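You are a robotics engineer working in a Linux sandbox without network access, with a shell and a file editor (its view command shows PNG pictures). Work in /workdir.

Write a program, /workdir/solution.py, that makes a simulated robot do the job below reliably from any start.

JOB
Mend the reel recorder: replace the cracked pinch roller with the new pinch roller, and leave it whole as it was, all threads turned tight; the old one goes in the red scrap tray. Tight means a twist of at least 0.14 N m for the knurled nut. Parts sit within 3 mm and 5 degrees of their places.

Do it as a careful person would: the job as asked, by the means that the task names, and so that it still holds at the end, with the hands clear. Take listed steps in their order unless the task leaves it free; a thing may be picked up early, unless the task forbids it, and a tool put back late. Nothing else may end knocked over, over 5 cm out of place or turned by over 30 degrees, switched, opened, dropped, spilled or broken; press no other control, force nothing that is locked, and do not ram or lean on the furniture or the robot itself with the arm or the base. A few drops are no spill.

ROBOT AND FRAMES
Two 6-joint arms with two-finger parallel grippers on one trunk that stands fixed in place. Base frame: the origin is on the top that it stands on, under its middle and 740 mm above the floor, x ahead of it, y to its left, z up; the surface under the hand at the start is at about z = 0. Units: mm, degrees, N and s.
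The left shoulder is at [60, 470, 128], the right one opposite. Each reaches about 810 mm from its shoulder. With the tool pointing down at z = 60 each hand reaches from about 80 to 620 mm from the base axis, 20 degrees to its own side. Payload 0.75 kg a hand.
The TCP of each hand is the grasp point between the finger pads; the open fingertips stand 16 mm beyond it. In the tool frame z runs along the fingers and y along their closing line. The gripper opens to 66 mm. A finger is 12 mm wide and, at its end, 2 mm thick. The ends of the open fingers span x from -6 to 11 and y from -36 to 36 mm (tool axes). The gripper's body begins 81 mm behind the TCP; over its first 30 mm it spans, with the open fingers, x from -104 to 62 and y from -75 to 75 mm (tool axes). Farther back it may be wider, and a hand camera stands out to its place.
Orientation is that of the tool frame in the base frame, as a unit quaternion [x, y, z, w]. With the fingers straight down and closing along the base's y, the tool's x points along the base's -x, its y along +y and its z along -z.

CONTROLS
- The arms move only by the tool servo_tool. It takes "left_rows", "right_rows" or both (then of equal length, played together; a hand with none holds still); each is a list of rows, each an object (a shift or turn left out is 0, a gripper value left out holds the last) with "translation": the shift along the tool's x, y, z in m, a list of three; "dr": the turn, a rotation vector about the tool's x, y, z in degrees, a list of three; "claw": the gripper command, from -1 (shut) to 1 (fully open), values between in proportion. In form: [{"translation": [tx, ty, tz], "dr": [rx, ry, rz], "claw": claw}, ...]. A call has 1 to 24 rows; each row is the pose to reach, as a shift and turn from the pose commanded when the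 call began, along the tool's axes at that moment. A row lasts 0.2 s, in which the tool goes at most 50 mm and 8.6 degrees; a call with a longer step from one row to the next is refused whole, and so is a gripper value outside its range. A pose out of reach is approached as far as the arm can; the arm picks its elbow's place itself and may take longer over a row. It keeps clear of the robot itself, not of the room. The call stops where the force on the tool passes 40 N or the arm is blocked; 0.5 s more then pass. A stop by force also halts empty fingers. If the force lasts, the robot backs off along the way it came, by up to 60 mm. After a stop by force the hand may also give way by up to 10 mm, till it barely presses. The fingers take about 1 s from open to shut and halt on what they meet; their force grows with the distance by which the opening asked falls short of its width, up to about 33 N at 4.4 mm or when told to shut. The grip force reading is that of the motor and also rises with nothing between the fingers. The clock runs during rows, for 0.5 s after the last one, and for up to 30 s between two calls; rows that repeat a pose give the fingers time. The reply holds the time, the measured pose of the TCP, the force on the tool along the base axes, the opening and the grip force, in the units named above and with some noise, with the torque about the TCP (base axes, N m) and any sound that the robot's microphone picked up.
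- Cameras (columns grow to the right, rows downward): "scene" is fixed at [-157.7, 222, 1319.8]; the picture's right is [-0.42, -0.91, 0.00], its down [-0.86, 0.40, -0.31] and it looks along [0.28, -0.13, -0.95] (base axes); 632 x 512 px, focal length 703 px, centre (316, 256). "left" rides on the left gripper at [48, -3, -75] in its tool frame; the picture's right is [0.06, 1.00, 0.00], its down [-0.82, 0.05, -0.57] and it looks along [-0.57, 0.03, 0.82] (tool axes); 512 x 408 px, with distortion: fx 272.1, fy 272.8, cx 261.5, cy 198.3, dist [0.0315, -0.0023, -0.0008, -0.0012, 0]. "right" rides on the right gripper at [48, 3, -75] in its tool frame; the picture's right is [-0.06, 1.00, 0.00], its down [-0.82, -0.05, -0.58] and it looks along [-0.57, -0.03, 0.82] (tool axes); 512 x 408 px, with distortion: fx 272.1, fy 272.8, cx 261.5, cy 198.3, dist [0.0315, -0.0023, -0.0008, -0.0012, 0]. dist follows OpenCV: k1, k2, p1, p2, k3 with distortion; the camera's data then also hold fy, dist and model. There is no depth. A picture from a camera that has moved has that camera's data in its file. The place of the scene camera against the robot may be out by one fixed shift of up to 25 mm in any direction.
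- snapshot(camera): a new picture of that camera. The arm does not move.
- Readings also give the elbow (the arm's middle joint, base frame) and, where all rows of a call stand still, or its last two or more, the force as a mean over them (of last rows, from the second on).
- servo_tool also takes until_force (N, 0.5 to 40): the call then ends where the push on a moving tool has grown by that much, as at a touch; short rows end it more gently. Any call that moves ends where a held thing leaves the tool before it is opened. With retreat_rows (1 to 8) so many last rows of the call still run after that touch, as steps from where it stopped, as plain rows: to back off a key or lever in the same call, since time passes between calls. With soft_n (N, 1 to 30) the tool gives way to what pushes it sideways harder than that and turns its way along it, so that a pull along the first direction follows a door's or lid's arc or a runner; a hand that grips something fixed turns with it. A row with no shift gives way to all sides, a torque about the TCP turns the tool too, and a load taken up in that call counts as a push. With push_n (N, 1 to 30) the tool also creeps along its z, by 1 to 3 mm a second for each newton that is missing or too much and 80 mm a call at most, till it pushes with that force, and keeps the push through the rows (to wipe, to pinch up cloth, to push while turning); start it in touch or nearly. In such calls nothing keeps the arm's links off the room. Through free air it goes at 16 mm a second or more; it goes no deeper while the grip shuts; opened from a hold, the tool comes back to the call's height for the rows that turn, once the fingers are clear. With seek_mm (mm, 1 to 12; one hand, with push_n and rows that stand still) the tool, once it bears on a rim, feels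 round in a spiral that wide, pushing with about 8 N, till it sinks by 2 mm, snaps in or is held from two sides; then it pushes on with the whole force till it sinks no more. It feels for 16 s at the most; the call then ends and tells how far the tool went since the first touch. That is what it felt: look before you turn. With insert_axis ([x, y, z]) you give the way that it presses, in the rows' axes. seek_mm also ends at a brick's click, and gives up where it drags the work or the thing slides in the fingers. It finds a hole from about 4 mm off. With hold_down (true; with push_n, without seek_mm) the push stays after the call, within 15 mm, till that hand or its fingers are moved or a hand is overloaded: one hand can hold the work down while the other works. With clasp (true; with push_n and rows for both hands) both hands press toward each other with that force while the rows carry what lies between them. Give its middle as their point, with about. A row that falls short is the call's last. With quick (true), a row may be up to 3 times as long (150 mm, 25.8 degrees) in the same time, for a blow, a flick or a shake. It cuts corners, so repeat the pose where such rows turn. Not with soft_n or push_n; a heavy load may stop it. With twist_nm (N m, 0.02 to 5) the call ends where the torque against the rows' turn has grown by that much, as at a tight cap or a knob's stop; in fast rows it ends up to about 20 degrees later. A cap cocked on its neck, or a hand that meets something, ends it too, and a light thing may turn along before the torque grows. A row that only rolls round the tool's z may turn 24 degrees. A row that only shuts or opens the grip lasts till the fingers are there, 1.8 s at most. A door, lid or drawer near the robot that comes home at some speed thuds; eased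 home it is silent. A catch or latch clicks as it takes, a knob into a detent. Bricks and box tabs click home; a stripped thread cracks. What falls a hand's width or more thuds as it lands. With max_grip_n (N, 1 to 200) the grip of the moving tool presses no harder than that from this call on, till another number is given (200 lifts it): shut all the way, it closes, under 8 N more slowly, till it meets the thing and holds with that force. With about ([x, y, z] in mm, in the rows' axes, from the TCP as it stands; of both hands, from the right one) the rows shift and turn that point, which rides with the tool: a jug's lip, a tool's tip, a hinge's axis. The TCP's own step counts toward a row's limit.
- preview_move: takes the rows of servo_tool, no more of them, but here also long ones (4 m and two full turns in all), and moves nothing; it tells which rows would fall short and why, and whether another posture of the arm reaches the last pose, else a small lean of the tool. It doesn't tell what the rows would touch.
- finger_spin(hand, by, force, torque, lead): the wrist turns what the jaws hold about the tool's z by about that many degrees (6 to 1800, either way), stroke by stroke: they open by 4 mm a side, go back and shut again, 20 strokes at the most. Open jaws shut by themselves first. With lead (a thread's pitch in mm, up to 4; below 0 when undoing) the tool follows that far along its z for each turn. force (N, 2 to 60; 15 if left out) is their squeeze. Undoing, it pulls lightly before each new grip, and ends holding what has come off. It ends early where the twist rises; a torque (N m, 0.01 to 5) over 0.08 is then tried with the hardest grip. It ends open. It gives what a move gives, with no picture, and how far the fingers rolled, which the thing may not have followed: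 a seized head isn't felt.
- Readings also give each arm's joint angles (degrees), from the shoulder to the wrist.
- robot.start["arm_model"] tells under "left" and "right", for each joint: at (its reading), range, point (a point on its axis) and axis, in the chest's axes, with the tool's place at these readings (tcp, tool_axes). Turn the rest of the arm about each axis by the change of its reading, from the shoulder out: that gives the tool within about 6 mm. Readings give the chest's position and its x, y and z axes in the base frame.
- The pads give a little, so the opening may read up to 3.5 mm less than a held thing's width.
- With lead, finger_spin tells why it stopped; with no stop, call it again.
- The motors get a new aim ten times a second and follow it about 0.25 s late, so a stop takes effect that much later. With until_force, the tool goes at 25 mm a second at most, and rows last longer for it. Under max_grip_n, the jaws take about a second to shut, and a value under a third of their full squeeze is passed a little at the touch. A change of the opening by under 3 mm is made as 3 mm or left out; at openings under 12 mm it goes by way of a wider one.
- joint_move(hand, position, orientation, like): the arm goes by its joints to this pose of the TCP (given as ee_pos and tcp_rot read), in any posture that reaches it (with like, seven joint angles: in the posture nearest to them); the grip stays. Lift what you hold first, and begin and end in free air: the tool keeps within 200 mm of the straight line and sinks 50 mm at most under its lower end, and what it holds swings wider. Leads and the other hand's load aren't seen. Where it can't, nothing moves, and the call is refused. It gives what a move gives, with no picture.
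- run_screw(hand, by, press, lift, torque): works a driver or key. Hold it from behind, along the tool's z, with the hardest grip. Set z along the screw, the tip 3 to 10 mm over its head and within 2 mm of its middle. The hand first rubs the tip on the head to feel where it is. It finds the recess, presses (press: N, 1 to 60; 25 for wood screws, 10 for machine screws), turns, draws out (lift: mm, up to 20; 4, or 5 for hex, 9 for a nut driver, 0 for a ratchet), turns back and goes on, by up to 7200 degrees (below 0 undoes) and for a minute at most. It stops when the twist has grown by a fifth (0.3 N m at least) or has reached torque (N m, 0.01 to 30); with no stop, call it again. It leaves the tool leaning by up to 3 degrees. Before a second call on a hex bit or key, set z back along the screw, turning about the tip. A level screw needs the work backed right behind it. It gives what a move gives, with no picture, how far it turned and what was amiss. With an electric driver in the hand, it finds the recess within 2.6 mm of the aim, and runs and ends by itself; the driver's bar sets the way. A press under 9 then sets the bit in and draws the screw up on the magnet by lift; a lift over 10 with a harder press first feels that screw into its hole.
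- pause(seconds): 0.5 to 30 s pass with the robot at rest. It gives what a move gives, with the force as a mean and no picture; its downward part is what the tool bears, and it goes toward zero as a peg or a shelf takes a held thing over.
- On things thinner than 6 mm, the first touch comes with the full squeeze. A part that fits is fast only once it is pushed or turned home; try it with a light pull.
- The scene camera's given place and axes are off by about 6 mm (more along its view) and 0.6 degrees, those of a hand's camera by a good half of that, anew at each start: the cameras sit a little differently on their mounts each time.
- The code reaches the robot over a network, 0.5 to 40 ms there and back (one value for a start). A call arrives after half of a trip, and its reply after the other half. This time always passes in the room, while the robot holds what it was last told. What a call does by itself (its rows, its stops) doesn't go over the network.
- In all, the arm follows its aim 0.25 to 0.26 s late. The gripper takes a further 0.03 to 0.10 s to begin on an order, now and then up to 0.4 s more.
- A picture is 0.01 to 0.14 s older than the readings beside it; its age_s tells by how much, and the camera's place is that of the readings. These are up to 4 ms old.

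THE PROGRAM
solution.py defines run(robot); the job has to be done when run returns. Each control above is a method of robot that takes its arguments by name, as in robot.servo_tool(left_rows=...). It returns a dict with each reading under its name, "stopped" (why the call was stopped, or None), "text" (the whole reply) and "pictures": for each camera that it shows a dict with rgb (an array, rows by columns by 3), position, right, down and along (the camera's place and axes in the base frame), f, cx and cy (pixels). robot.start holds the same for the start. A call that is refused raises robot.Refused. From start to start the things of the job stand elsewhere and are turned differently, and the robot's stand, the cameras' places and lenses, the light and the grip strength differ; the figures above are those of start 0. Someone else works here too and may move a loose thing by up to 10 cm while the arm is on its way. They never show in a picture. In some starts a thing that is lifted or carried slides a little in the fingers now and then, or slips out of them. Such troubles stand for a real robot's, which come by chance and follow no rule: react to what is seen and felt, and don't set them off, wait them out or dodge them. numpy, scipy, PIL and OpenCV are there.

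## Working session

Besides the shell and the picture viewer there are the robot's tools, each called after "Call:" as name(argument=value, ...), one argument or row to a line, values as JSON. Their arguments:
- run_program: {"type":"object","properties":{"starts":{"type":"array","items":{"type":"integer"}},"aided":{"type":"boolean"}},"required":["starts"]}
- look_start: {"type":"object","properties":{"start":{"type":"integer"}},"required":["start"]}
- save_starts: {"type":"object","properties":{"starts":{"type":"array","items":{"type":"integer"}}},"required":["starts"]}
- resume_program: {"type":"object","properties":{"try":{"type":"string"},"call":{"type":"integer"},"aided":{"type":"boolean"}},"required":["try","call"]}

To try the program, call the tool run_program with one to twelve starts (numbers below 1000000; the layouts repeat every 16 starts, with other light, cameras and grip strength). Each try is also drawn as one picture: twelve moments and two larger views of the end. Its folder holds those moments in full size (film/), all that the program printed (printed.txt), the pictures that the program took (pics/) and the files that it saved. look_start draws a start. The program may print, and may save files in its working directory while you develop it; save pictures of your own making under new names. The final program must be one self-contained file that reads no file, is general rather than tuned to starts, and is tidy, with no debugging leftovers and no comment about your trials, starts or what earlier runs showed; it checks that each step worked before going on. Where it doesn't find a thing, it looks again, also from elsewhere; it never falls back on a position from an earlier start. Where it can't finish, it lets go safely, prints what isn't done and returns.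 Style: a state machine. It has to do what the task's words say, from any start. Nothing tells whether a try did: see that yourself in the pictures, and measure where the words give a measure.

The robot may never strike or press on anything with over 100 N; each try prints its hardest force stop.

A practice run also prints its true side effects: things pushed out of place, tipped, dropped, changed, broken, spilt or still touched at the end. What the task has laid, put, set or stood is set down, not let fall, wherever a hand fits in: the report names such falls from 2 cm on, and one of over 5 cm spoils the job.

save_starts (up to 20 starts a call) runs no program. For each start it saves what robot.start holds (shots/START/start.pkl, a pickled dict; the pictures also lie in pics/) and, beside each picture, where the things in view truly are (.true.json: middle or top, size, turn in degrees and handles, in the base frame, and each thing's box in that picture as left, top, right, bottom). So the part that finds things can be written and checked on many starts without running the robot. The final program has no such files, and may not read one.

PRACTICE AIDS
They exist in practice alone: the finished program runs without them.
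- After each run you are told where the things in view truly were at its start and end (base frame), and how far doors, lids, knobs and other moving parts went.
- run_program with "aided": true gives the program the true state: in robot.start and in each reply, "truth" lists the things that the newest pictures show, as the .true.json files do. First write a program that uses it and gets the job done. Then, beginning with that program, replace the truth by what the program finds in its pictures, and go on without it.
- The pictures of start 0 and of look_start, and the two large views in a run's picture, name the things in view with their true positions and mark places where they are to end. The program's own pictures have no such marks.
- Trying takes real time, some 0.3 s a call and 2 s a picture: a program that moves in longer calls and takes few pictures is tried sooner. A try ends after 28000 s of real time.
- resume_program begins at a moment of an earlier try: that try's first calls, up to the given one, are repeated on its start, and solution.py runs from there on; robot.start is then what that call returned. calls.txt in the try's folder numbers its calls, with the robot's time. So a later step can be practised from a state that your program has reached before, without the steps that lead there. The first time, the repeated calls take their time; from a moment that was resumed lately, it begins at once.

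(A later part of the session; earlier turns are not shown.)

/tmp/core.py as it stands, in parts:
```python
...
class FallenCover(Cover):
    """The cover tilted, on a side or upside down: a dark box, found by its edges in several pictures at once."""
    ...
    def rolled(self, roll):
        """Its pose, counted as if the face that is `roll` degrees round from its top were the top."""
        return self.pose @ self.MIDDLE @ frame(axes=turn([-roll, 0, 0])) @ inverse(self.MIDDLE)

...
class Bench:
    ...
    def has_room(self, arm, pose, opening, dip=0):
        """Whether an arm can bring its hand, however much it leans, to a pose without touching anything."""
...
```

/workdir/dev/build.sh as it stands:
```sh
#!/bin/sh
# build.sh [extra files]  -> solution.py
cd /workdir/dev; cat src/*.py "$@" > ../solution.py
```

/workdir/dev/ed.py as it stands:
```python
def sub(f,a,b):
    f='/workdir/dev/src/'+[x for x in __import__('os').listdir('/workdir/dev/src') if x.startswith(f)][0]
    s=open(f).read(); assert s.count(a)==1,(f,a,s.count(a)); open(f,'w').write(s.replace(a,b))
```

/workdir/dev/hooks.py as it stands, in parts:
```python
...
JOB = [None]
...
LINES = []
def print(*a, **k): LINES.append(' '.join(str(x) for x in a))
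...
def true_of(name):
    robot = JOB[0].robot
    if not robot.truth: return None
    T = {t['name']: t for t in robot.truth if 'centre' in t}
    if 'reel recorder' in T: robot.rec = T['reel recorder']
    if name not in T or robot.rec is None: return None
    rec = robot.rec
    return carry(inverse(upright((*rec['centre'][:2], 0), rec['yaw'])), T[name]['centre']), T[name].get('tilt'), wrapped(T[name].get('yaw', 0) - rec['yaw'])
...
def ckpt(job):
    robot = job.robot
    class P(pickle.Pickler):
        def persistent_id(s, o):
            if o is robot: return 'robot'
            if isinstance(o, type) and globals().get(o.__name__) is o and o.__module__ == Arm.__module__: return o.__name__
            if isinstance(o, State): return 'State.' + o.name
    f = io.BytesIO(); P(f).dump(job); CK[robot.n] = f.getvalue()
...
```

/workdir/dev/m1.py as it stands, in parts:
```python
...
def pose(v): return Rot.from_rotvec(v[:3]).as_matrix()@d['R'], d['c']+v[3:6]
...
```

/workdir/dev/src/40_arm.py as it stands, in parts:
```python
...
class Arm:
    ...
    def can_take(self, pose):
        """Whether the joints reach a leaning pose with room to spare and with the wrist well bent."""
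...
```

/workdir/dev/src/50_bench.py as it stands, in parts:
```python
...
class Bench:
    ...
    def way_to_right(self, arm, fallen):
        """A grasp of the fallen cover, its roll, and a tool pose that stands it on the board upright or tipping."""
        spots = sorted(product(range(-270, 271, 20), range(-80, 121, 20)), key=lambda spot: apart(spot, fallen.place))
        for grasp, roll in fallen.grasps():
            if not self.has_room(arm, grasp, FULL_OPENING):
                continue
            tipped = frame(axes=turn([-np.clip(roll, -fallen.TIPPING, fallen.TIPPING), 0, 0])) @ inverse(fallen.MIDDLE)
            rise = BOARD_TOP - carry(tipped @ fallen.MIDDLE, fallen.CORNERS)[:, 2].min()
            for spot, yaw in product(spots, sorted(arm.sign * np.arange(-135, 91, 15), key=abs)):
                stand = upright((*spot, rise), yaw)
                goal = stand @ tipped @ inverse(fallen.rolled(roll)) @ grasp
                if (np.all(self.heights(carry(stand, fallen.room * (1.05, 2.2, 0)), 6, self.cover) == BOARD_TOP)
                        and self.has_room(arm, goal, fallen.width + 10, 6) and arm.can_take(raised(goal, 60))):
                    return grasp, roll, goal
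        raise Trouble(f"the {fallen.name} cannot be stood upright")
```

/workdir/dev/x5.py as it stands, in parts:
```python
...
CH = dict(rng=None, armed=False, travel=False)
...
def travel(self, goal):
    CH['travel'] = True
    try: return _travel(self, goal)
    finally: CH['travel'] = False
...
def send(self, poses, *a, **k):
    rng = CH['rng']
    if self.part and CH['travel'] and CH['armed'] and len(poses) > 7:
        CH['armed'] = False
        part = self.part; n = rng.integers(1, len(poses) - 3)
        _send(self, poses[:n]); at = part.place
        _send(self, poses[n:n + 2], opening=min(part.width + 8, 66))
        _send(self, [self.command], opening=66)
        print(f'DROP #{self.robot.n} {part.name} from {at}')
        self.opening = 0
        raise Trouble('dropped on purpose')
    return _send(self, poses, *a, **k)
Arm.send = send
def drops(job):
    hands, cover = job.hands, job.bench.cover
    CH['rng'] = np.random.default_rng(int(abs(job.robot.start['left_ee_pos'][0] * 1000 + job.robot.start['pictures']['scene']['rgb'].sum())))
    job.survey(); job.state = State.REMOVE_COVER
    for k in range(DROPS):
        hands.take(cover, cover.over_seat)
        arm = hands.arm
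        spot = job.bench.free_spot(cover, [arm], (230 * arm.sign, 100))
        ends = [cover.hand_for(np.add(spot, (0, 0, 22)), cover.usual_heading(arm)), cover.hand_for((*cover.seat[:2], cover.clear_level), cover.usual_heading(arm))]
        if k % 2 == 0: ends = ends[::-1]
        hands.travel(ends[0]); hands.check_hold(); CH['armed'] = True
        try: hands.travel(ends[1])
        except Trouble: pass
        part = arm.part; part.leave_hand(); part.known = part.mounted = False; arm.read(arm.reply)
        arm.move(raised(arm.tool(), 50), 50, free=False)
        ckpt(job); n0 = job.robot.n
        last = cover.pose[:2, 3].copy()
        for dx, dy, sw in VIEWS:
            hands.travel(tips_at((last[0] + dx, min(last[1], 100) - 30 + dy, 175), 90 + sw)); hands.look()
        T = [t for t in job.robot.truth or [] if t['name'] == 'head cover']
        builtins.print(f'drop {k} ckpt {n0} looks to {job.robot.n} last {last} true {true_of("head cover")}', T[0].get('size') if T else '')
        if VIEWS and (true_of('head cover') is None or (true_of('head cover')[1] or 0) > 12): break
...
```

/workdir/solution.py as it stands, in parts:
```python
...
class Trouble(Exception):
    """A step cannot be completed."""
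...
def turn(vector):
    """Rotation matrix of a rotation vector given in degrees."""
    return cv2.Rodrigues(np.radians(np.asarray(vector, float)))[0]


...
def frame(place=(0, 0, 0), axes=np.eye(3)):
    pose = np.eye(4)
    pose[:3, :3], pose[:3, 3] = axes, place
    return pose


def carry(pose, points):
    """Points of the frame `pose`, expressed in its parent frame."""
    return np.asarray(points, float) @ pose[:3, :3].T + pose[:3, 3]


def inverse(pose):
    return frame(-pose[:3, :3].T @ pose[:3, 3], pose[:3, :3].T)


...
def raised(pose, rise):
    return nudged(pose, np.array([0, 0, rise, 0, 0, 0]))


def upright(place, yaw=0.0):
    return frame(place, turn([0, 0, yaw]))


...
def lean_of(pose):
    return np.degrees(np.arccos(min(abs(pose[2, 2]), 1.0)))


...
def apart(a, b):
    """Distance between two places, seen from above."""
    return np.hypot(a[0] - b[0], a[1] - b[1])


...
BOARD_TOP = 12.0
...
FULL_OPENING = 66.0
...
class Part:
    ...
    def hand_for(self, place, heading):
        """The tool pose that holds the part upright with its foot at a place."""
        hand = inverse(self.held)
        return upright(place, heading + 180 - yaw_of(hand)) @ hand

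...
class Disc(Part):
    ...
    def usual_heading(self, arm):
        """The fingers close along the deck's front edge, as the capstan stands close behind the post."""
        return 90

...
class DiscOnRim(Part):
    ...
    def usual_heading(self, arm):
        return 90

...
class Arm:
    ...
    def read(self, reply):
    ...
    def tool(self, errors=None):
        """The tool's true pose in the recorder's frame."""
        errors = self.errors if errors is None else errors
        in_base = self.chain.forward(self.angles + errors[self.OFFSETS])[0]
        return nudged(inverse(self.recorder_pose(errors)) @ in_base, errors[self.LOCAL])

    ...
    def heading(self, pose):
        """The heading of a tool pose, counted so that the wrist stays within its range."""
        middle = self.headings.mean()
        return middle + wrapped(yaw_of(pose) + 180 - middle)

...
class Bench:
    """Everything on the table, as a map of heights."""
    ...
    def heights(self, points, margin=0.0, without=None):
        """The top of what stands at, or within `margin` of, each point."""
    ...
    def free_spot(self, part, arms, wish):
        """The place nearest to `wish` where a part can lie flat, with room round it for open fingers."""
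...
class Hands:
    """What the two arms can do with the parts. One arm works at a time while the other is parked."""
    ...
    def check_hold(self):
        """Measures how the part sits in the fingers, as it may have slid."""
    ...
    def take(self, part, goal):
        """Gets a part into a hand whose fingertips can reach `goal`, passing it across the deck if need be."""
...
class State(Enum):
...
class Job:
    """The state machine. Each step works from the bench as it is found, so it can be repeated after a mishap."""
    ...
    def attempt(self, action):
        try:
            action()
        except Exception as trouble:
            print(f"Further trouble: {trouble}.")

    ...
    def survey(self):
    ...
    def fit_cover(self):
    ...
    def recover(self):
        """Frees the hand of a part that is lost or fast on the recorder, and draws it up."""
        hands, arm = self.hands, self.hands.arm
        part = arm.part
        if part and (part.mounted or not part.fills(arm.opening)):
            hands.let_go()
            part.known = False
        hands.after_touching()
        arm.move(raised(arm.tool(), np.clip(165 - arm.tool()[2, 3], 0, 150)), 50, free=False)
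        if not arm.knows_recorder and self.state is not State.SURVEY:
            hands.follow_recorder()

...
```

```bash
cd /workdir/dev; python - <<'E'
from ed import sub
sub('50','''        """A grasp of the fallen cover, its roll, and a tool pose that stands it on the board upright or tipping."""
        spots = sorted(product(range(-270, 271, 20), range(-80, 121, 20)), key=lambda spot: apart(spot, fallen.place))
        for grasp, roll in fallen.grasps():
            if not self.has_room(arm, grasp, FULL_OPENING):
                continue
            tipped = frame(axes=turn([-np.clip(roll, -fallen.TIPPING, fallen.TIPPING), 0, 0])) @ inverse(fallen.MIDDLE)
            rise = BOARD_TOP - carry(tipped @ fallen.MIDDLE, fallen.CORNERS)[:, 2].min()
            for spot, yaw in product(spots, sorted(arm.sign * np.arange(-135, 91, 15), key=abs)):
                stand = upright((*spot, rise), yaw)
                goal = stand @ tipped @ inverse(fallen.rolled(roll)) @ grasp
                if (np.all(self.heights(carry(stand, fallen.room * (1.05, 2.2, 0)), 6, self.cover) == BOARD_TOP)
                        and self.has_room(arm, goal, fallen.width + 10, 6) and arm.can_take(raised(goal, 60))):
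                    return grasp, roll, goal
        raise Trouble(f"the {fallen.name} cannot be stood upright")
''','''        """A grasp of the fallen cover, and a tool pose that stands it on the board, tipping toward upright."""
        spots = sorted(product(range(-270, 271, 20), range(-80, 121, 20)), key=lambda spot: apart(spot, fallen.place))
        stands = [upright((*spot, BOARD_TOP), yaw) for spot in spots
                  for yaw in sorted(arm.sign * np.arange(-135, 91, 15), key=abs)]
        ground = self.heights(carry(np.array(stands), fallen.room * (1.05, 2.2, 0)), 6, self.cover)
        stands = [stand for stand, heights in zip(stands, ground) if np.all(heights == BOARD_TOP)]
        grasps = [way for way in fallen.grasps() if self.has_room(arm, way[0], FULL_OPENING)][:6]
        for tipping, (grasp, roll), stand in product((fallen.TIPPING, 0), grasps, stands):
            tipped = frame(axes=turn([-np.clip(roll, -tipping, tipping), 0, 0]))
            tipped = raised(tipped, -carry(tipped, fallen.CORNERS)[:, 2].min())
            goal = stand @ tipped @ inverse(fallen.rolled(roll) @ fallen.MIDDLE) @ grasp
            if self.has_room(arm, goal, fallen.width + 10, 6) and arm.can_take(raised(goal, 60)):
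                return grasp, roll, goal
        raise Trouble(f"the fingers cannot get at the {fallen.name}")
''')
s=open('x5.py').read()
a=s.index('def drops(job)')
s=s[:a]+'''_way = Bench.way_to_right
def way(self, arm, fallen):
    t0 = time.process_time(); g, roll, goal = _way(self, arm, fallen)
    print(f'  #{arm.robot.n} plan {arm.side[0]} roll {roll} grasp lean {lean_of(g):.0f} head {arm.heading(g):.0f} goal {goal[:3, 3]} lean {lean_of(goal):.0f} dir {np.degrees(np.arctan2(-goal[1, 2], -goal[0, 2])):.0f} cpu {time.process_time() - t0:.0f}')
    return g, roll, goal
Bench.way_to_right = way
_ff = FallenCover.find
def ff(self, *a):
    ok = _ff(self, *a)
    if len(self.views) > 2:
        t = true_of(self.name); mid = (self.pose @ self.MIDDLE)[:3, 3]
        print(f'  #{JOB[0].robot.n} box {ok} {getattr(self, "score", 0):.1f} at {mid} ang {Rotation.from_matrix(self.pose[:3, :3]).as_euler("xyz", degrees=True)} true {t}')
    return ok
FallenCover.find = ff
_lg = Hands.let_go
def lg(self):
    arm = self.arm
    if isinstance(arm.part, FallenCover): print(f'  #{arm.robot.n} release lean {lean_of(arm.tool()):.1f} low {carry(arm.tool() @ arm.part.held @ arm.part.MIDDLE, arm.part.CORNERS)[:, 2].min():.1f} q {arm.angles}')
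    _lg(self)
Hands.let_go = lg
def drops(job):
    hands, cover = job.hands, job.bench.cover
    CH['rng'] = np.random.default_rng(int(abs(job.robot.start['left_ee_pos'][0] * 1000 + job.robot.start['pictures']['scene']['rgb'].sum())))
    job.survey(); job.state = State.REMOVE_COVER
    hands.take(cover, cover.over_seat)
    for k in range(DROPS):
        arm = hands.arm
        spot = job.bench.free_spot(cover, [arm], (230 * arm.sign, 100))
        ends = [cover.hand_for(np.add(spot, (0, 0, 22)), cover.usual_heading(arm)), cover.hand_for((*cover.seat[:2], cover.clear_level), cover.usual_heading(arm))]
        if k % 2 == 0: ends = ends[::-1]
        hands.travel(ends[0]); hands.check_hold(); CH['armed'] = True
        try: hands.travel(ends[1])
        except Trouble: pass
        job.recover(); n0, t0 = job.robot.n, job.robot.t; ckpt(job); n1 = len(LINES); troubles = 0
        while not cover.holder and troubles < 3:
            try: hands.take(cover, cover.over_seat)
            except Trouble as e: print('Trouble', e); troubles += 1; job.attempt(job.recover)
        rolls = [l.split('roll ')[1].split()[0] for l in LINES[n1:] if ' plan ' in l][1::2]
        builtins.print(f'drop {k} #{n0}-{job.robot.n} {job.robot.t - t0:.0f}s rolls {rolls} troubles {troubles} held {bool(cover.holder)}')
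        if not cover.holder: return
    job.fit_cover(); builtins.print('home')
DROPS = 3
Job.run = drops
'''
open('x6.py','w').write(s)
sub('70','np.clip(165 - arm.tool()[2, 3], 0, 150)','np.clip(165 - arm.tool()[2, 3], 40, 150)')
E
sed -i 's/^    _send(self, \[self.command\], opening=66)/&/; s/_send(self, \[self.command\], opening=66)/_send(self, [self.command], opening=66)/' x6.py
./build.sh hooks.py x6.py; python -c "import ast;ast.parse(open('/workdir/solution.py').read())"
```

```text
(no output)
```

Call:
run_program(
  starts=[1,5,6,11],
  aided=true,
)

```text
start 1: the program ran to its end; ended at 334 s after 200 calls; force stops 0; side effects: none; picture: runs/044_start1/film.png
truly, at the start (base frame, mm): reel recorder middle [204.0, -60.0, 58.0], turned -90.0 degrees; new pinch roller middle [148.0, 130.0, 19.0], turned -90.0 degrees; head cover middle [161.0, -60.0, 90.0], turned -90.0 degrees; red scrap tray top [161.0, -280.0, 16.0], turned -90.0 degrees; orange t-shirt middle [470.0, 494.0, 39.0], its own corners (two of the hem, then the upper outer ends) [[465.0, 413.0, 6.0], [447.0, 489.0, 5.0], [568.0, 510.0, 5.0], [397.0, 433.0, 7.0]], the middle of its top edge [523.0, 586.0, 6.0], 17% lying open; wash tub middle [480.0, 485.0, 43.0], turned -90.0 degrees; red scrap tray middle [161.0, -280.0, 22.0], turned -90.0 degrees; recorder leaflet middle [552.0, 113.0, 133.0], turned -101.0 degrees
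truly, at the end (base frame, mm): reel recorder middle [204.0, -60.0, 58.0], turned -90.0 degrees; new pinch roller middle [148.0, 130.0, 19.0], turned -90.0 degrees; knurled nut middle [158.0, -84.0, 101.0], turned -90.0 degrees; head cover middle [-56.0, -99.0, 23.0], turned 154.0 degrees; cracked pinch roller middle [158.0, -84.0, 81.0], turned -90.0 degrees; red scrap tray top [160.0, -279.0, 16.0], turned -91.0 degrees; red scrap tray middle [160.0, -279.0, 22.0], turned -91.0 degrees; orange t-shirt middle [470.0, 494.0, 39.0], its own corners (two of the hem, then the upper outer ends) [[465.0, 413.0, 6.0], [447.0, 489.0, 5.0], [568.0, 510.0, 5.0], [397.0, 433.0, 7.0]], the middle of its top edge [523.0, 586.0, 6.0], 17% lying open; wash tub middle [480.0, 485.0, 43.0], turned -90.0 degrees; recorder project board middle [222.0, -60.0, 6.0], turned -90.0 degrees; recorder leaflet middle [552.0, 113.0, 133.0], turned -101.0 degrees
drop 0 #53-200 257s rolls ['-90'] troubles 3 held False
Trouble a pose is out of reach
Trouble a pose is out of reach
Trouble a pose is out of reach
Further trouble: a pose is out of reach.

start 5: the program ran to its end; ended at 402 s after 228 calls; force stops 0; side effects: none; picture: runs/044_start5/film.png
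truly, at the start (base frame, mm): reel recorder middle [231.0, -46.0, 58.0], turned -82.0 degrees; new pinch roller middle [147.0, 134.0, 19.0], turned -82.0 degrees; head cover middle [189.0, -52.0, 90.0], turned -82.0 degrees; red scrap tray top [221.0, -269.0, 16.0], turned -82.0 degrees; recorder project board middle [249.0, -43.0, 6.0], turned -82.0 degrees; red scrap tray middle [221.0, -269.0, 22.0], turned -82.0 degrees; recorder leaflet middle [585.0, 61.0, 133.0], turned -85.0 degrees
truly, at the end (base frame, mm): reel recorder middle [231.0, -46.0, 58.0], turned -82.0 degrees; new pinch roller middle [147.0, 134.0, 19.0], turned -82.0 degrees; head cover middle [189.0, -52.0, 90.0], turned -82.0 degrees; red scrap tray top [216.0, -269.0, 16.0], turned -80.0 degrees; recorder project board middle [249.0, -43.0, 6.0], turned -82.0 degrees; red scrap tray middle [216.0, -269.0, 22.0], turned -80.0 degrees; orange t-shirt middle [470.0, 444.0, 39.0], its own corners (two of the hem, then the upper outer ends) [[465.0, 363.0, 6.0], [447.0, 439.0, 5.0], [568.0, 460.0, 5.0], [397.0, 383.0, 7.0]], the middle of its top edge [523.0, 536.0, 6.0], 17% lying open; wash tub middle [480.0, 435.0, 43.0], turned -90.0 degrees; recorder leaflet middle [585.0, 61.0, 133.0], turned -85.0 degrees
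drop 0 #51-111 138s rolls ['-90', '0'] troubles 1 held True
drop 1 #122-163 75s rolls ['0'] troubles 0 held True
drop 2 #174-211 66s rolls ['0'] troubles 0 held True
home
Trouble the fingers cannot get at the head cover

start 6: the program ran to its end; ended at 663 s after 254 calls; force stops 0; side effects: none; picture: runs/044_start6/film.png
truly, at the start (base frame, mm): reel recorder middle [206.0, -46.0, 58.0], turned -97.0 degrees; new pinch roller middle [171.0, 149.0, 19.0], turned -96.0 degrees; head cover middle [164.0, -42.0, 90.0], turned -97.0 degrees; red scrap tray top [140.0, -260.0, 16.0], turned -96.0 degrees; recorder project board middle [224.0, -48.0, 6.0], turned -96.0 degrees; red scrap tray middle [140.0, -260.0, 22.0], turned -96.0 degrees; recorder leaflet middle [598.0, 48.0, 133.0], turned -90.0 degrees
truly, at the end (base frame, mm): reel recorder middle [206.0, -46.0, 58.0], turned -97.0 degrees; new pinch roller middle [171.0, 149.0, 19.0], turned -96.0 degrees; knurled nut middle [158.0, -65.0, 101.0], turned -97.0 degrees; head cover middle [202.0, -575.0, 23.0], turned -50.0 degrees; red scrap tray top [140.0, -260.0, 16.0], turned -96.0 degrees; orange t-shirt middle [470.0, 494.0, 39.0], its own corners (two of the hem, then the upper outer ends) [[465.0, 413.0, 6.0], [447.0, 489.0, 5.0], [568.0, 510.0, 5.0], [397.0, 433.0, 7.0]], the middle of its top edge [523.0, 586.0, 6.0], 17% lying open; red scrap tray middle [140.0, -260.0, 22.0], turned -96.0 degrees; wash tub middle [480.0, 485.0, 43.0], turned -90.0 degrees
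drop 0 #52-254 588s rolls ['-90', '90', '-90'] troubles 3 held False
Trouble the head cover is not to be found
Trouble the head cover is not to be found
Trouble the fingers cannot get at the head cover

start 11: the program ran to its end; ended at 599 s after 266 calls; force stops 1, the hardest at 50 N; side effects: tr cover on the floor; picture: runs/044_start11/film.png
truly, at the start (base frame, mm): reel recorder middle [293.0, -26.0, 58.0], turned -96.0 degrees; new pinch roller middle [257.0, 169.0, 19.0], turned -96.0 degrees; head cover middle [250.0, -22.0, 90.0], turned -96.0 degrees; red scrap tray top [226.0, -240.0, 16.0], turned -96.0 degrees; red scrap tray middle [226.0, -240.0, 22.0], turned -96.0 degrees; recorder project board middle [311.0, -28.0, 6.0], turned -96.0 degrees; recorder leaflet middle [588.0, 28.0, 133.0], turned -89.0 degrees
truly, at the end (base frame, mm): reel recorder middle [293.0, -26.0, 58.0], turned -96.0 degrees; new pinch roller middle [257.0, 169.0, 19.0], turned -96.0 degrees; knurled nut middle [244.0, -45.0, 101.0], turned -96.0 degrees; head cover middle [-372.0, -1399.0, -717.0], turned -68.0 degrees; cracked pinch roller middle [245.0, -45.0, 81.0], turned -96.0 degrees; red scrap tray top [227.0, -240.0, 16.0], turned -96.0 degrees; recorder project board middle [311.0, -28.0, 6.0], turned -96.0 degrees; red scrap tray middle [227.0, -240.0, 22.0], turned -96.0 degrees; orange t-shirt middle [470.0, 494.0, 39.0], its own corners (two of the hem, then the upper outer ends) [[465.0, 413.0, 6.0], [447.0, 489.0, 5.0], [568.0, 510.0, 5.0], [397.0, 433.0, 7.0]], the middle of its top edge [523.0, 586.0, 6.0], 17% lying open; wash tub middle [480.0, 485.0, 43.0], turned -90.0 degrees; recorder leaflet middle [588.0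, 28.0, 133.0], turned -89.0 degrees
drop 0 #53-68 19s rolls [] troubles 0 held True
drop 1 #79-266 490s rolls ['90', '90', '90', '90', '90', '-90'] troubles 3 held False
topped in row 9 (right hand): the force on the tool passed its limit at 50 N (the readings are from after the stop); the commanded pose is now the measured one)
Trouble the right arm was stopped (stopped in row 17 (right hand): the held thing left the tool; the commanded pose is now the measured one)
Trouble the head cover is not to be found
```

```bash
cd /workdir/dev; cp final_042.py ../solution.py; for s in 1 6 11; do echo == $s; sed -n '/DROP/,$p' ../runs/044_start$s/log.txt | grep -v "box False\|find head co NO" | cut -c1-210 | head -24; done
```

```text
== 1
DROP #50 head cover from [113.1  27.3 102.1]
  #55 look r n=148 share=0.86 ok=True d=[-1.6 -0.9  0.6  0.1  0.2  0.1]
  #59 box True 3.7 at [266.9  39.   30.2] ang [87.5 -0.9 -0.5] true (array([264.,  38.,  36.]), 180, 179.0)
  #60 plan r roll 90 grasp lean 1 head 180 goal [207.4  79.8  53. ] lean 59 dir -1 cpu 0
  #62 box True 4.0 at [266.   42.2  34. ] ang [-79.7   0.6  -0.5] true (array([264.,  38.,  36.]), 180, 179.0)
  #62 plan r roll -90 grasp lean 5 head 180 goal [206.7  79.9  54.2] lean 55 dir -0 cpu 0
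  #65 grip head co open 44.8 force 32.9 held [-0.7 -0.  43.4]
  #68 TEXT ['right hand out of reach, approached as far as the arm can: row 14 (row 14: joint 6 at its end (1 is at the shoulder); short by 5.0 mm and 8.0 degrees)']
  #73 TEXT ['right hand out of reach, approached as far as the arm can: row 6 (row 6: joint 6 at its end (1 is at the shoulder); short by 6.0 mm and 2.0 degrees)']
  #76 TEXT ['right hand out of reach, approached as far as the arm can: row 24 (row 24: joint 6 at its end (1 is at the shoulder); short by 14.0 mm and 5.0 degrees)']
  #78 TEXT ['right hand out of reach, approached as far as the arm can: row 4 (row 4: joint 6 at its end (1 is at the shoulder); short by 12.0 mm and 2.0 degrees)']
  #79 TEXT ["right hand out of reach, approached as far as the arm can: row 1 (row 1: the arm can't take that pose from this posture; short by 12.0 mm and 5.0 degrees)"]
  #80 TEXT ['right hand out of reach, approached as far as the arm can: row 1 (row 1: joint 6 at its end (1 is at the shoulder); short by 5.0 mm and 2.0 degrees)']
  #81 TEXT ['right hand out of reach, approached as far as the arm can: row 1 (row 1: joint 6 at its end (1 is at the shoulder); short by 10.0 mm and 4.0 degrees)']
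  #82 TEXT ['right hand out of reach, approached as far as the arm can: row 10 (row 10: joint 5 at its end (1 is at the shoulder); short by 10.0 mm and 4.0 degrees)']
  #83 TEXT ['right hand out of reach, approached as far as the arm can: row 2 (row 2: joint 5 at its end (1 is at the shoulder); short by 5.0 mm and 3.0 degrees)']
  #84 TEXT ['right hand out of reach, approached as far as the arm can: row 1 (row 1: joint 5 at its end (1 is at the shoulder); short by 3.0 mm and 3.0 degrees)']
  #86 TEXT ['right hand out of reach, approached as far as the arm can: row 3 (row 3: joint 5 at its end (1 is at the shoulder); short by 27.0 mm and 7.0 degrees)']
  #87 TEXT ['right hand out of reach, approached as far as the arm can: row 7 (row 7: joint 6 at its end (1 is at the shoulder); short by 27.0 mm and 5.0 degrees)']
  #87 settle r (3.0, 2.0, 1.5) tries 17 ok=False miss [ -34.9  353.8 -378.6  -41.3  -90.8   -5.2] stretch 0.39
  #88 TEXT ['right hand out of reach, approached as far as the arm can: row 1 (row 1: joint 6 at its end (1 is at the shoulder); short by 11.0 mm and 1.0 degrees)']
  #91 TEXT ["right hand out of reach, approached as far as the arm can: row 2 (row 2: the arm can't take that pose from this posture; short by 5.0 mm and 1.0 degrees)"]
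  #92 TEXT ["right hand out of reach, approached as far as the arm can: row 2 (row 2: the arm can't take that pose from this posture; short by 5.0 mm and 1.0 degrees)"]
  #93 TEXT ["right hand out of reach, approached as far as the arm can: row 2 (row 2: the arm would meet the robot's body; short by 4.0 mm and 1.0 degrees)"]
== 6
DROP #49 head cover from [ 18.2 -30.5 122.9]
  #58 box True 4.6 at [46.  -3.3 99.3] ang [-90.7   1.7 -14.8] true (array([ 46.6,  -2.3, 101. ]), 90, -15.0)
  #59 plan r roll -90 grasp lean 1 head 165 goal [207.6  79.7  52.5] lean 60 dir -1 cpu 0
  #61 box True 4.5 at [45.8 -3.6 99.6] ang [-90.5  -0.3 -15.3] true (array([ 46.6,  -2.3, 101. ]), 90, -15.0)
  #61 plan r roll -90 grasp lean 0 head 165 goal [189.9  60.   54.6] lean 0 dir -149 cpu 1
  #64 grip head co open 45.0 force 33.3 held [-20.5  -0.   43.2]
  #71 release lean 0.3 low 12.5 q [ 51.   -1.5 127.7  -0.1  54.7  58.3]
  #82 box True 4.2 at [192.3  78.1  34.6] ang [ 98.2  -1.7 -92. ] true (array([189.6,  80.7,  35. ]), 90, -91.0)
  #83 plan r roll 90 grasp lean 6 head 88 goal [207.9  79.8  52. ] lean 62 dir -0 cpu 0
  #85 box True 4.2 at [192.4  78.   34.3] ang [ 99.   -0.2 -92.3] true (array([189.6,  80.7,  35. ]), 90, -91.0)
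  #85 plan r roll 90 grasp lean 7 head 88 goal [208.   80.   51.9] lean 62 dir -0 cpu 0
  #90 grip head co open 42.9 force 32.9 held [-0.  -0.  43.3]
  #95 look r n=25 share=0.24 ok=False d=[ 0.1 -0.1  0.  -0.   0.  -0. ]
  #97 release lean 62.3 low 12.5 q [  9.7   3.1 155.8  94.7  58.4 -65.2]
  #108 box True 4.9 at [208.   78.7  31.8] ang [-84.6   1.4 -88.8] true (array([206.8,  79.8,  36. ]), 180, -88.0)
  #109 plan r roll -90 grasp lean 3 head 91 goal [207.1  79.7  53.4] lean 57 dir -1 cpu 0
  #112 box True 4.8 at [208.2  78.8  33.1] ang [-84.7   1.5 -88.4] true (array([206.8,  79.8,  36. ]), 180, -88.0)
  #112 plan r roll -90 grasp lean 3 head 92 goal [207.1  79.7  53.4] lean 57 dir -1 cpu 0
  #115 grip head co open 44.2 force 33.2 held [-1.2 -0.  42.2]
  #119 TEXT ['right hand out of reach, approached as far as the arm can: row 5 (row 5: joint 6 at its end (1 is at the shoulder); short by 1.0 mm and 4.0 degrees)']
  #120 TEXT ['right hand out of reach, approached as far as the arm can: row 9 (row 9: joint 6 at its end (1 is at the shoulder); short by 4.0 mm and 3.0 degrees)']
  #129 TEXT ['right hand out of reach, approached as far as the arm can: row 17 (row 17: joint 5 at its end (1 is at the shoulder); short by 28.0 mm and 7.0 degrees)']
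  #131 TEXT ['right hand out of reach, approached as far as the arm can: row 1 (row 1: joint 5 at its end (1 is at the shoulder); short by 18.0 mm and 6.0 degrees)']
  #132 TEXT ['right hand out of reach, approached as far as the arm can: row 1 (row 1: joint 5 at its end (1 is at the shoulder); short by 9.0 mm and 3.0 degrees)']
== 11
DROP #50 head cover from [171.2  63.4  93.4]
  #65 look r n=22 share=1.00 ok=False d=[ 0. -0.  0. -0.  0.  0.]
  #66 grip head co open 44.0 force 33.0 held [-0.2  0.  28.3]
  #75 TEXT ['heard: thud']
DROP #76 head cover from [213.1  89.1  93.4]
  #85 box True 4.8 at [212.7  43.1  33.2] ang [89.2 -2.3 -1.3] true (array([213.9,  40.6,  35. ]), 90, -1.0)
  #86 plan r roll 90 grasp lean 1 head 179 goal [207.5  79.6  52.7] lean 60 dir -1 cpu 0
  #88 box True 4.8 at [212.6  42.9  34.5] ang [89.9 -1.9 -1. ] true (array([213.9,  40.6,  35. ]), 90, -1.0)
  #88 plan r roll 90 grasp lean 1 head 179 goal [207.6  79.7  52.6] lean 60 dir -1 cpu 0
  #91 grip head co open 44.8 force 33.2 held [ 0.3  0.  43. ]
  #99 release lean 59.9 low 13.4 q [ 10.2  11.  137.8  92.3  54.8 -51.8]
  #110 box True 5.2 at [210.8  80.2  33. ] ang [ 93.2  -0.4 -90.8] true (array([211. ,  78.5,  35. ]), 90, -91.0)
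  #111 plan r roll 90 grasp lean 2 head 89 goal [207.9  79.9  52.1] lean 62 dir -0 cpu 0
  #114 box True 5.1 at [210.5  79.8  34.1] ang [ 92.9  -0.2 -90.8] true (array([211. ,  78.5,  35. ]), 90, -91.0)
  #114 plan r roll 90 grasp lean 1 head 89 goal [207.8  80.   52.2] lean 61 dir -0 cpu 0
  #117 grip head co open 44.8 force 33.2 held [-0.4 -0.  43. ]
  #122 release lean 61.5 low 13.2 q [  9.4  12.4 137.5  92.7  56.8 -53.9]
  #133 box True 5.1 at [208.4  81.8  33.8] ang [ 92.5  -0.3 -90.3] true (array([208.8,  80.3,  35. ]), 90, -91.0)
  #134 plan r roll 90 grasp lean 1 head 90 goal [207.8  79.9  52.2] lean 61 dir -0 cpu 0
  #136 box True 5.0 at [208.1  81.6  34.3] ang [ 92.8  -1.1 -90.6] true (array([208.8,  80.3,  35. ]), 90, -91.0)
  #136 plan r roll 90 grasp lean 1 head 89 goal [207.8  79.8  52.2] lean 61 dir -1 cpu 0
  #139 grip head co open 45.2 force 33.5 held [-0.4 -0.  43.5]
  #144 release lean 61.6 low 13.4 q [  9.6  12.1 137.9  93.6  56.5 -54.2]
  #155 box True 5.1 at [209.2  78.4  33.6] ang [ 93.3  -0.5 -88.8] true (array([209.1,  77.3,  35. ]), 90, -89.0)
```

View /workdir/runs/044_start1/film.png

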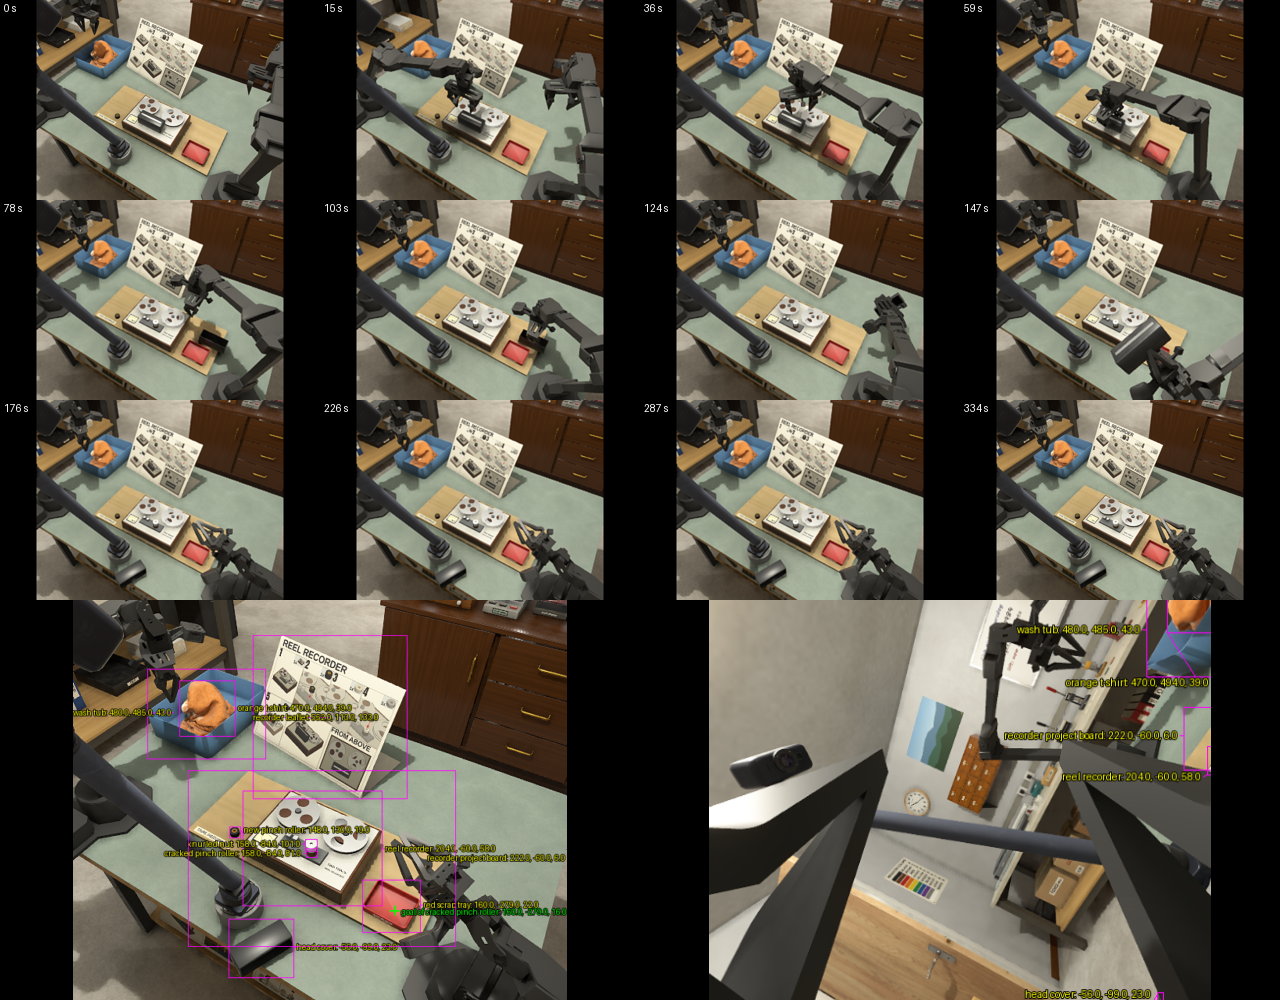

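```bash
cd /workdir/dev
grep -l "out of reach" ../runs/0{26,30,31,32,36,39,41}*/log.txt | head; grep -h "out of reach" ../runs/0{26,30,31,32,36,39,41}*/log.txt | cut -c1-200 | head
cat > /tmp/x7.py <<'E'
def run(robot):
    def rows(claw=None, t=(0,0,0), n=1):
        r=[{"translation":[x*(k+1)/n/1000 for x in t],"dr":[0,0,0]} for k in range(n)]
        if claw is not None: r[0]["claw"]=claw
        return r
    robot.snapshot(camera="right")
    robot.servo_tool(right_rows=rows(52/33-1)); robot.snapshot(camera="right")
    robot.servo_tool(right_rows=rows(61/33-1)); robot.snapshot(camera="right")
    for k in range(3):
        robot.servo_tool(right_rows=rows(None,(0,0,-9),2)); r=robot.snapshot(camera="right")
E
cp /tmp/x7.py ../solution.py
```

```text
(no output)
```

Call:
resume_program(
  try="044_start11",
  call=100,
  aided=true,
)

```text
start 11: the program ran to its end; ended at 156 s after 11 calls; force stops 0; side effects: tr cover is still touched; picture: runs/045_start11/film.png
truly, at the start (base frame, mm): reel recorder middle [293.0, -26.0, 58.0], turned -96.0 degrees; new pinch roller middle [257.0, 169.0, 19.0], turned -96.0 degrees; head cover middle [250.0, -22.0, 90.0], turned -96.0 degrees; red scrap tray top [226.0, -240.0, 16.0], turned -96.0 degrees; red scrap tray middle [226.0, -240.0, 22.0], turned -96.0 degrees; recorder project board middle [311.0, -28.0, 6.0], turned -96.0 degrees; recorder leaflet middle [588.0, 28.0, 133.0], turned -89.0 degrees
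truly, at the end (base frame, mm): reel recorder middle [293.0, -26.0, 58.0], turned -96.0 degrees; new pinch roller middle [257.0, 169.0, 19.0], turned -96.0 degrees; knurled nut middle [244.0, -45.0, 101.0], turned -96.0 degrees; head cover middle [349.0, -245.0, 44.0], turned 172.0 degrees; cracked pinch roller middle [245.0, -45.0, 81.0], turned -96.0 degrees; red scrap tray top [226.0, -240.0, 16.0], turned -96.0 degrees; red scrap tray middle [226.0, -240.0, 22.0], turned -96.0 degrees; recorder project board middle [311.0, -28.0, 6.0], turned -96.0 degrees; orange t-shirt middle [470.0, 494.0, 39.0], its own corners (two of the hem, then the upper outer ends) [[465.0, 413.0, 6.0], [447.0, 489.0, 5.0], [568.0, 510.0, 5.0], [397.0, 433.0, 7.0]], the middle of its top edge [523.0, 586.0, 6.0], 17% lying open; wash tub middle [480.0, 485.0, 43.0], turned -90.0 degrees; recorder leaflet middle [588.0, 28.0, 133.0], turned -89.0 degrees
```

```bash
cd /workdir && cp dev/final_042.py solution.py && wc -l solution.py && ls dev dev/src && ls runs/045_start11/pics && cat runs/045_start11/printed.txt | tail -20
```

```text
1854 solution.py
dev:
A.pkl
A2.pkl
A3.pkl
__pycache__
ba.py
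ba.txt
ba2.py
ba3.py
build.sh
chaos.py
common.py
crop.py
crops.py
e1.py
e10.py
e11.py
e12.py
e13.py
e14.py
e15.py
e16.py
e2.py
e3.py
e4.py
e5.py
e6.py
e7.py
e8.py
e9.py
ed.py
final_038.py
final_040.py
final_042.py
fing.py
geo.py
hooks.py
hooks_old.py
kin.py
kinlib.py
lib0.py
lk.py
m1.py
mont.py
offl.py
src
src_025
src_026
src_035
src_037
src_042
src_old
stack.py
summ.py
t_213.py
t_box0.py
t_box1.py
t_box2.py
t_box3.py
t_box4.py
t_box5.py
t_col.py
t_cover.py
t_cover2.py
t_crowd.py
t_disc.py
t_flip.py
t_hand.py
t_inv.py
t_lag.py
t_nut.py
t_nut2.py
t_plate.py
t_reach.py
t_rec.py
t_rim.py
t_rim2.py
t_rim3.py
t_rim4.py
t_roll.py
t_scene.py
t_stiff.py
upg.py
x1.py
x2.py
x3.py
x4.py
x5.py
x6.py

dev/src:
00_head.py
10_geometry.py
20_shapes.py
30_vision.py
35_parts.py
40_arm.py
50_bench.py
60_hands.py
70_job.py
123_right.json
123_right.png
125_right.json
125_right.png
127_right.json
127_right.png
130_right.json
130_right.png
132_right.json
132_right.png
134_right.json
134_right.png
```

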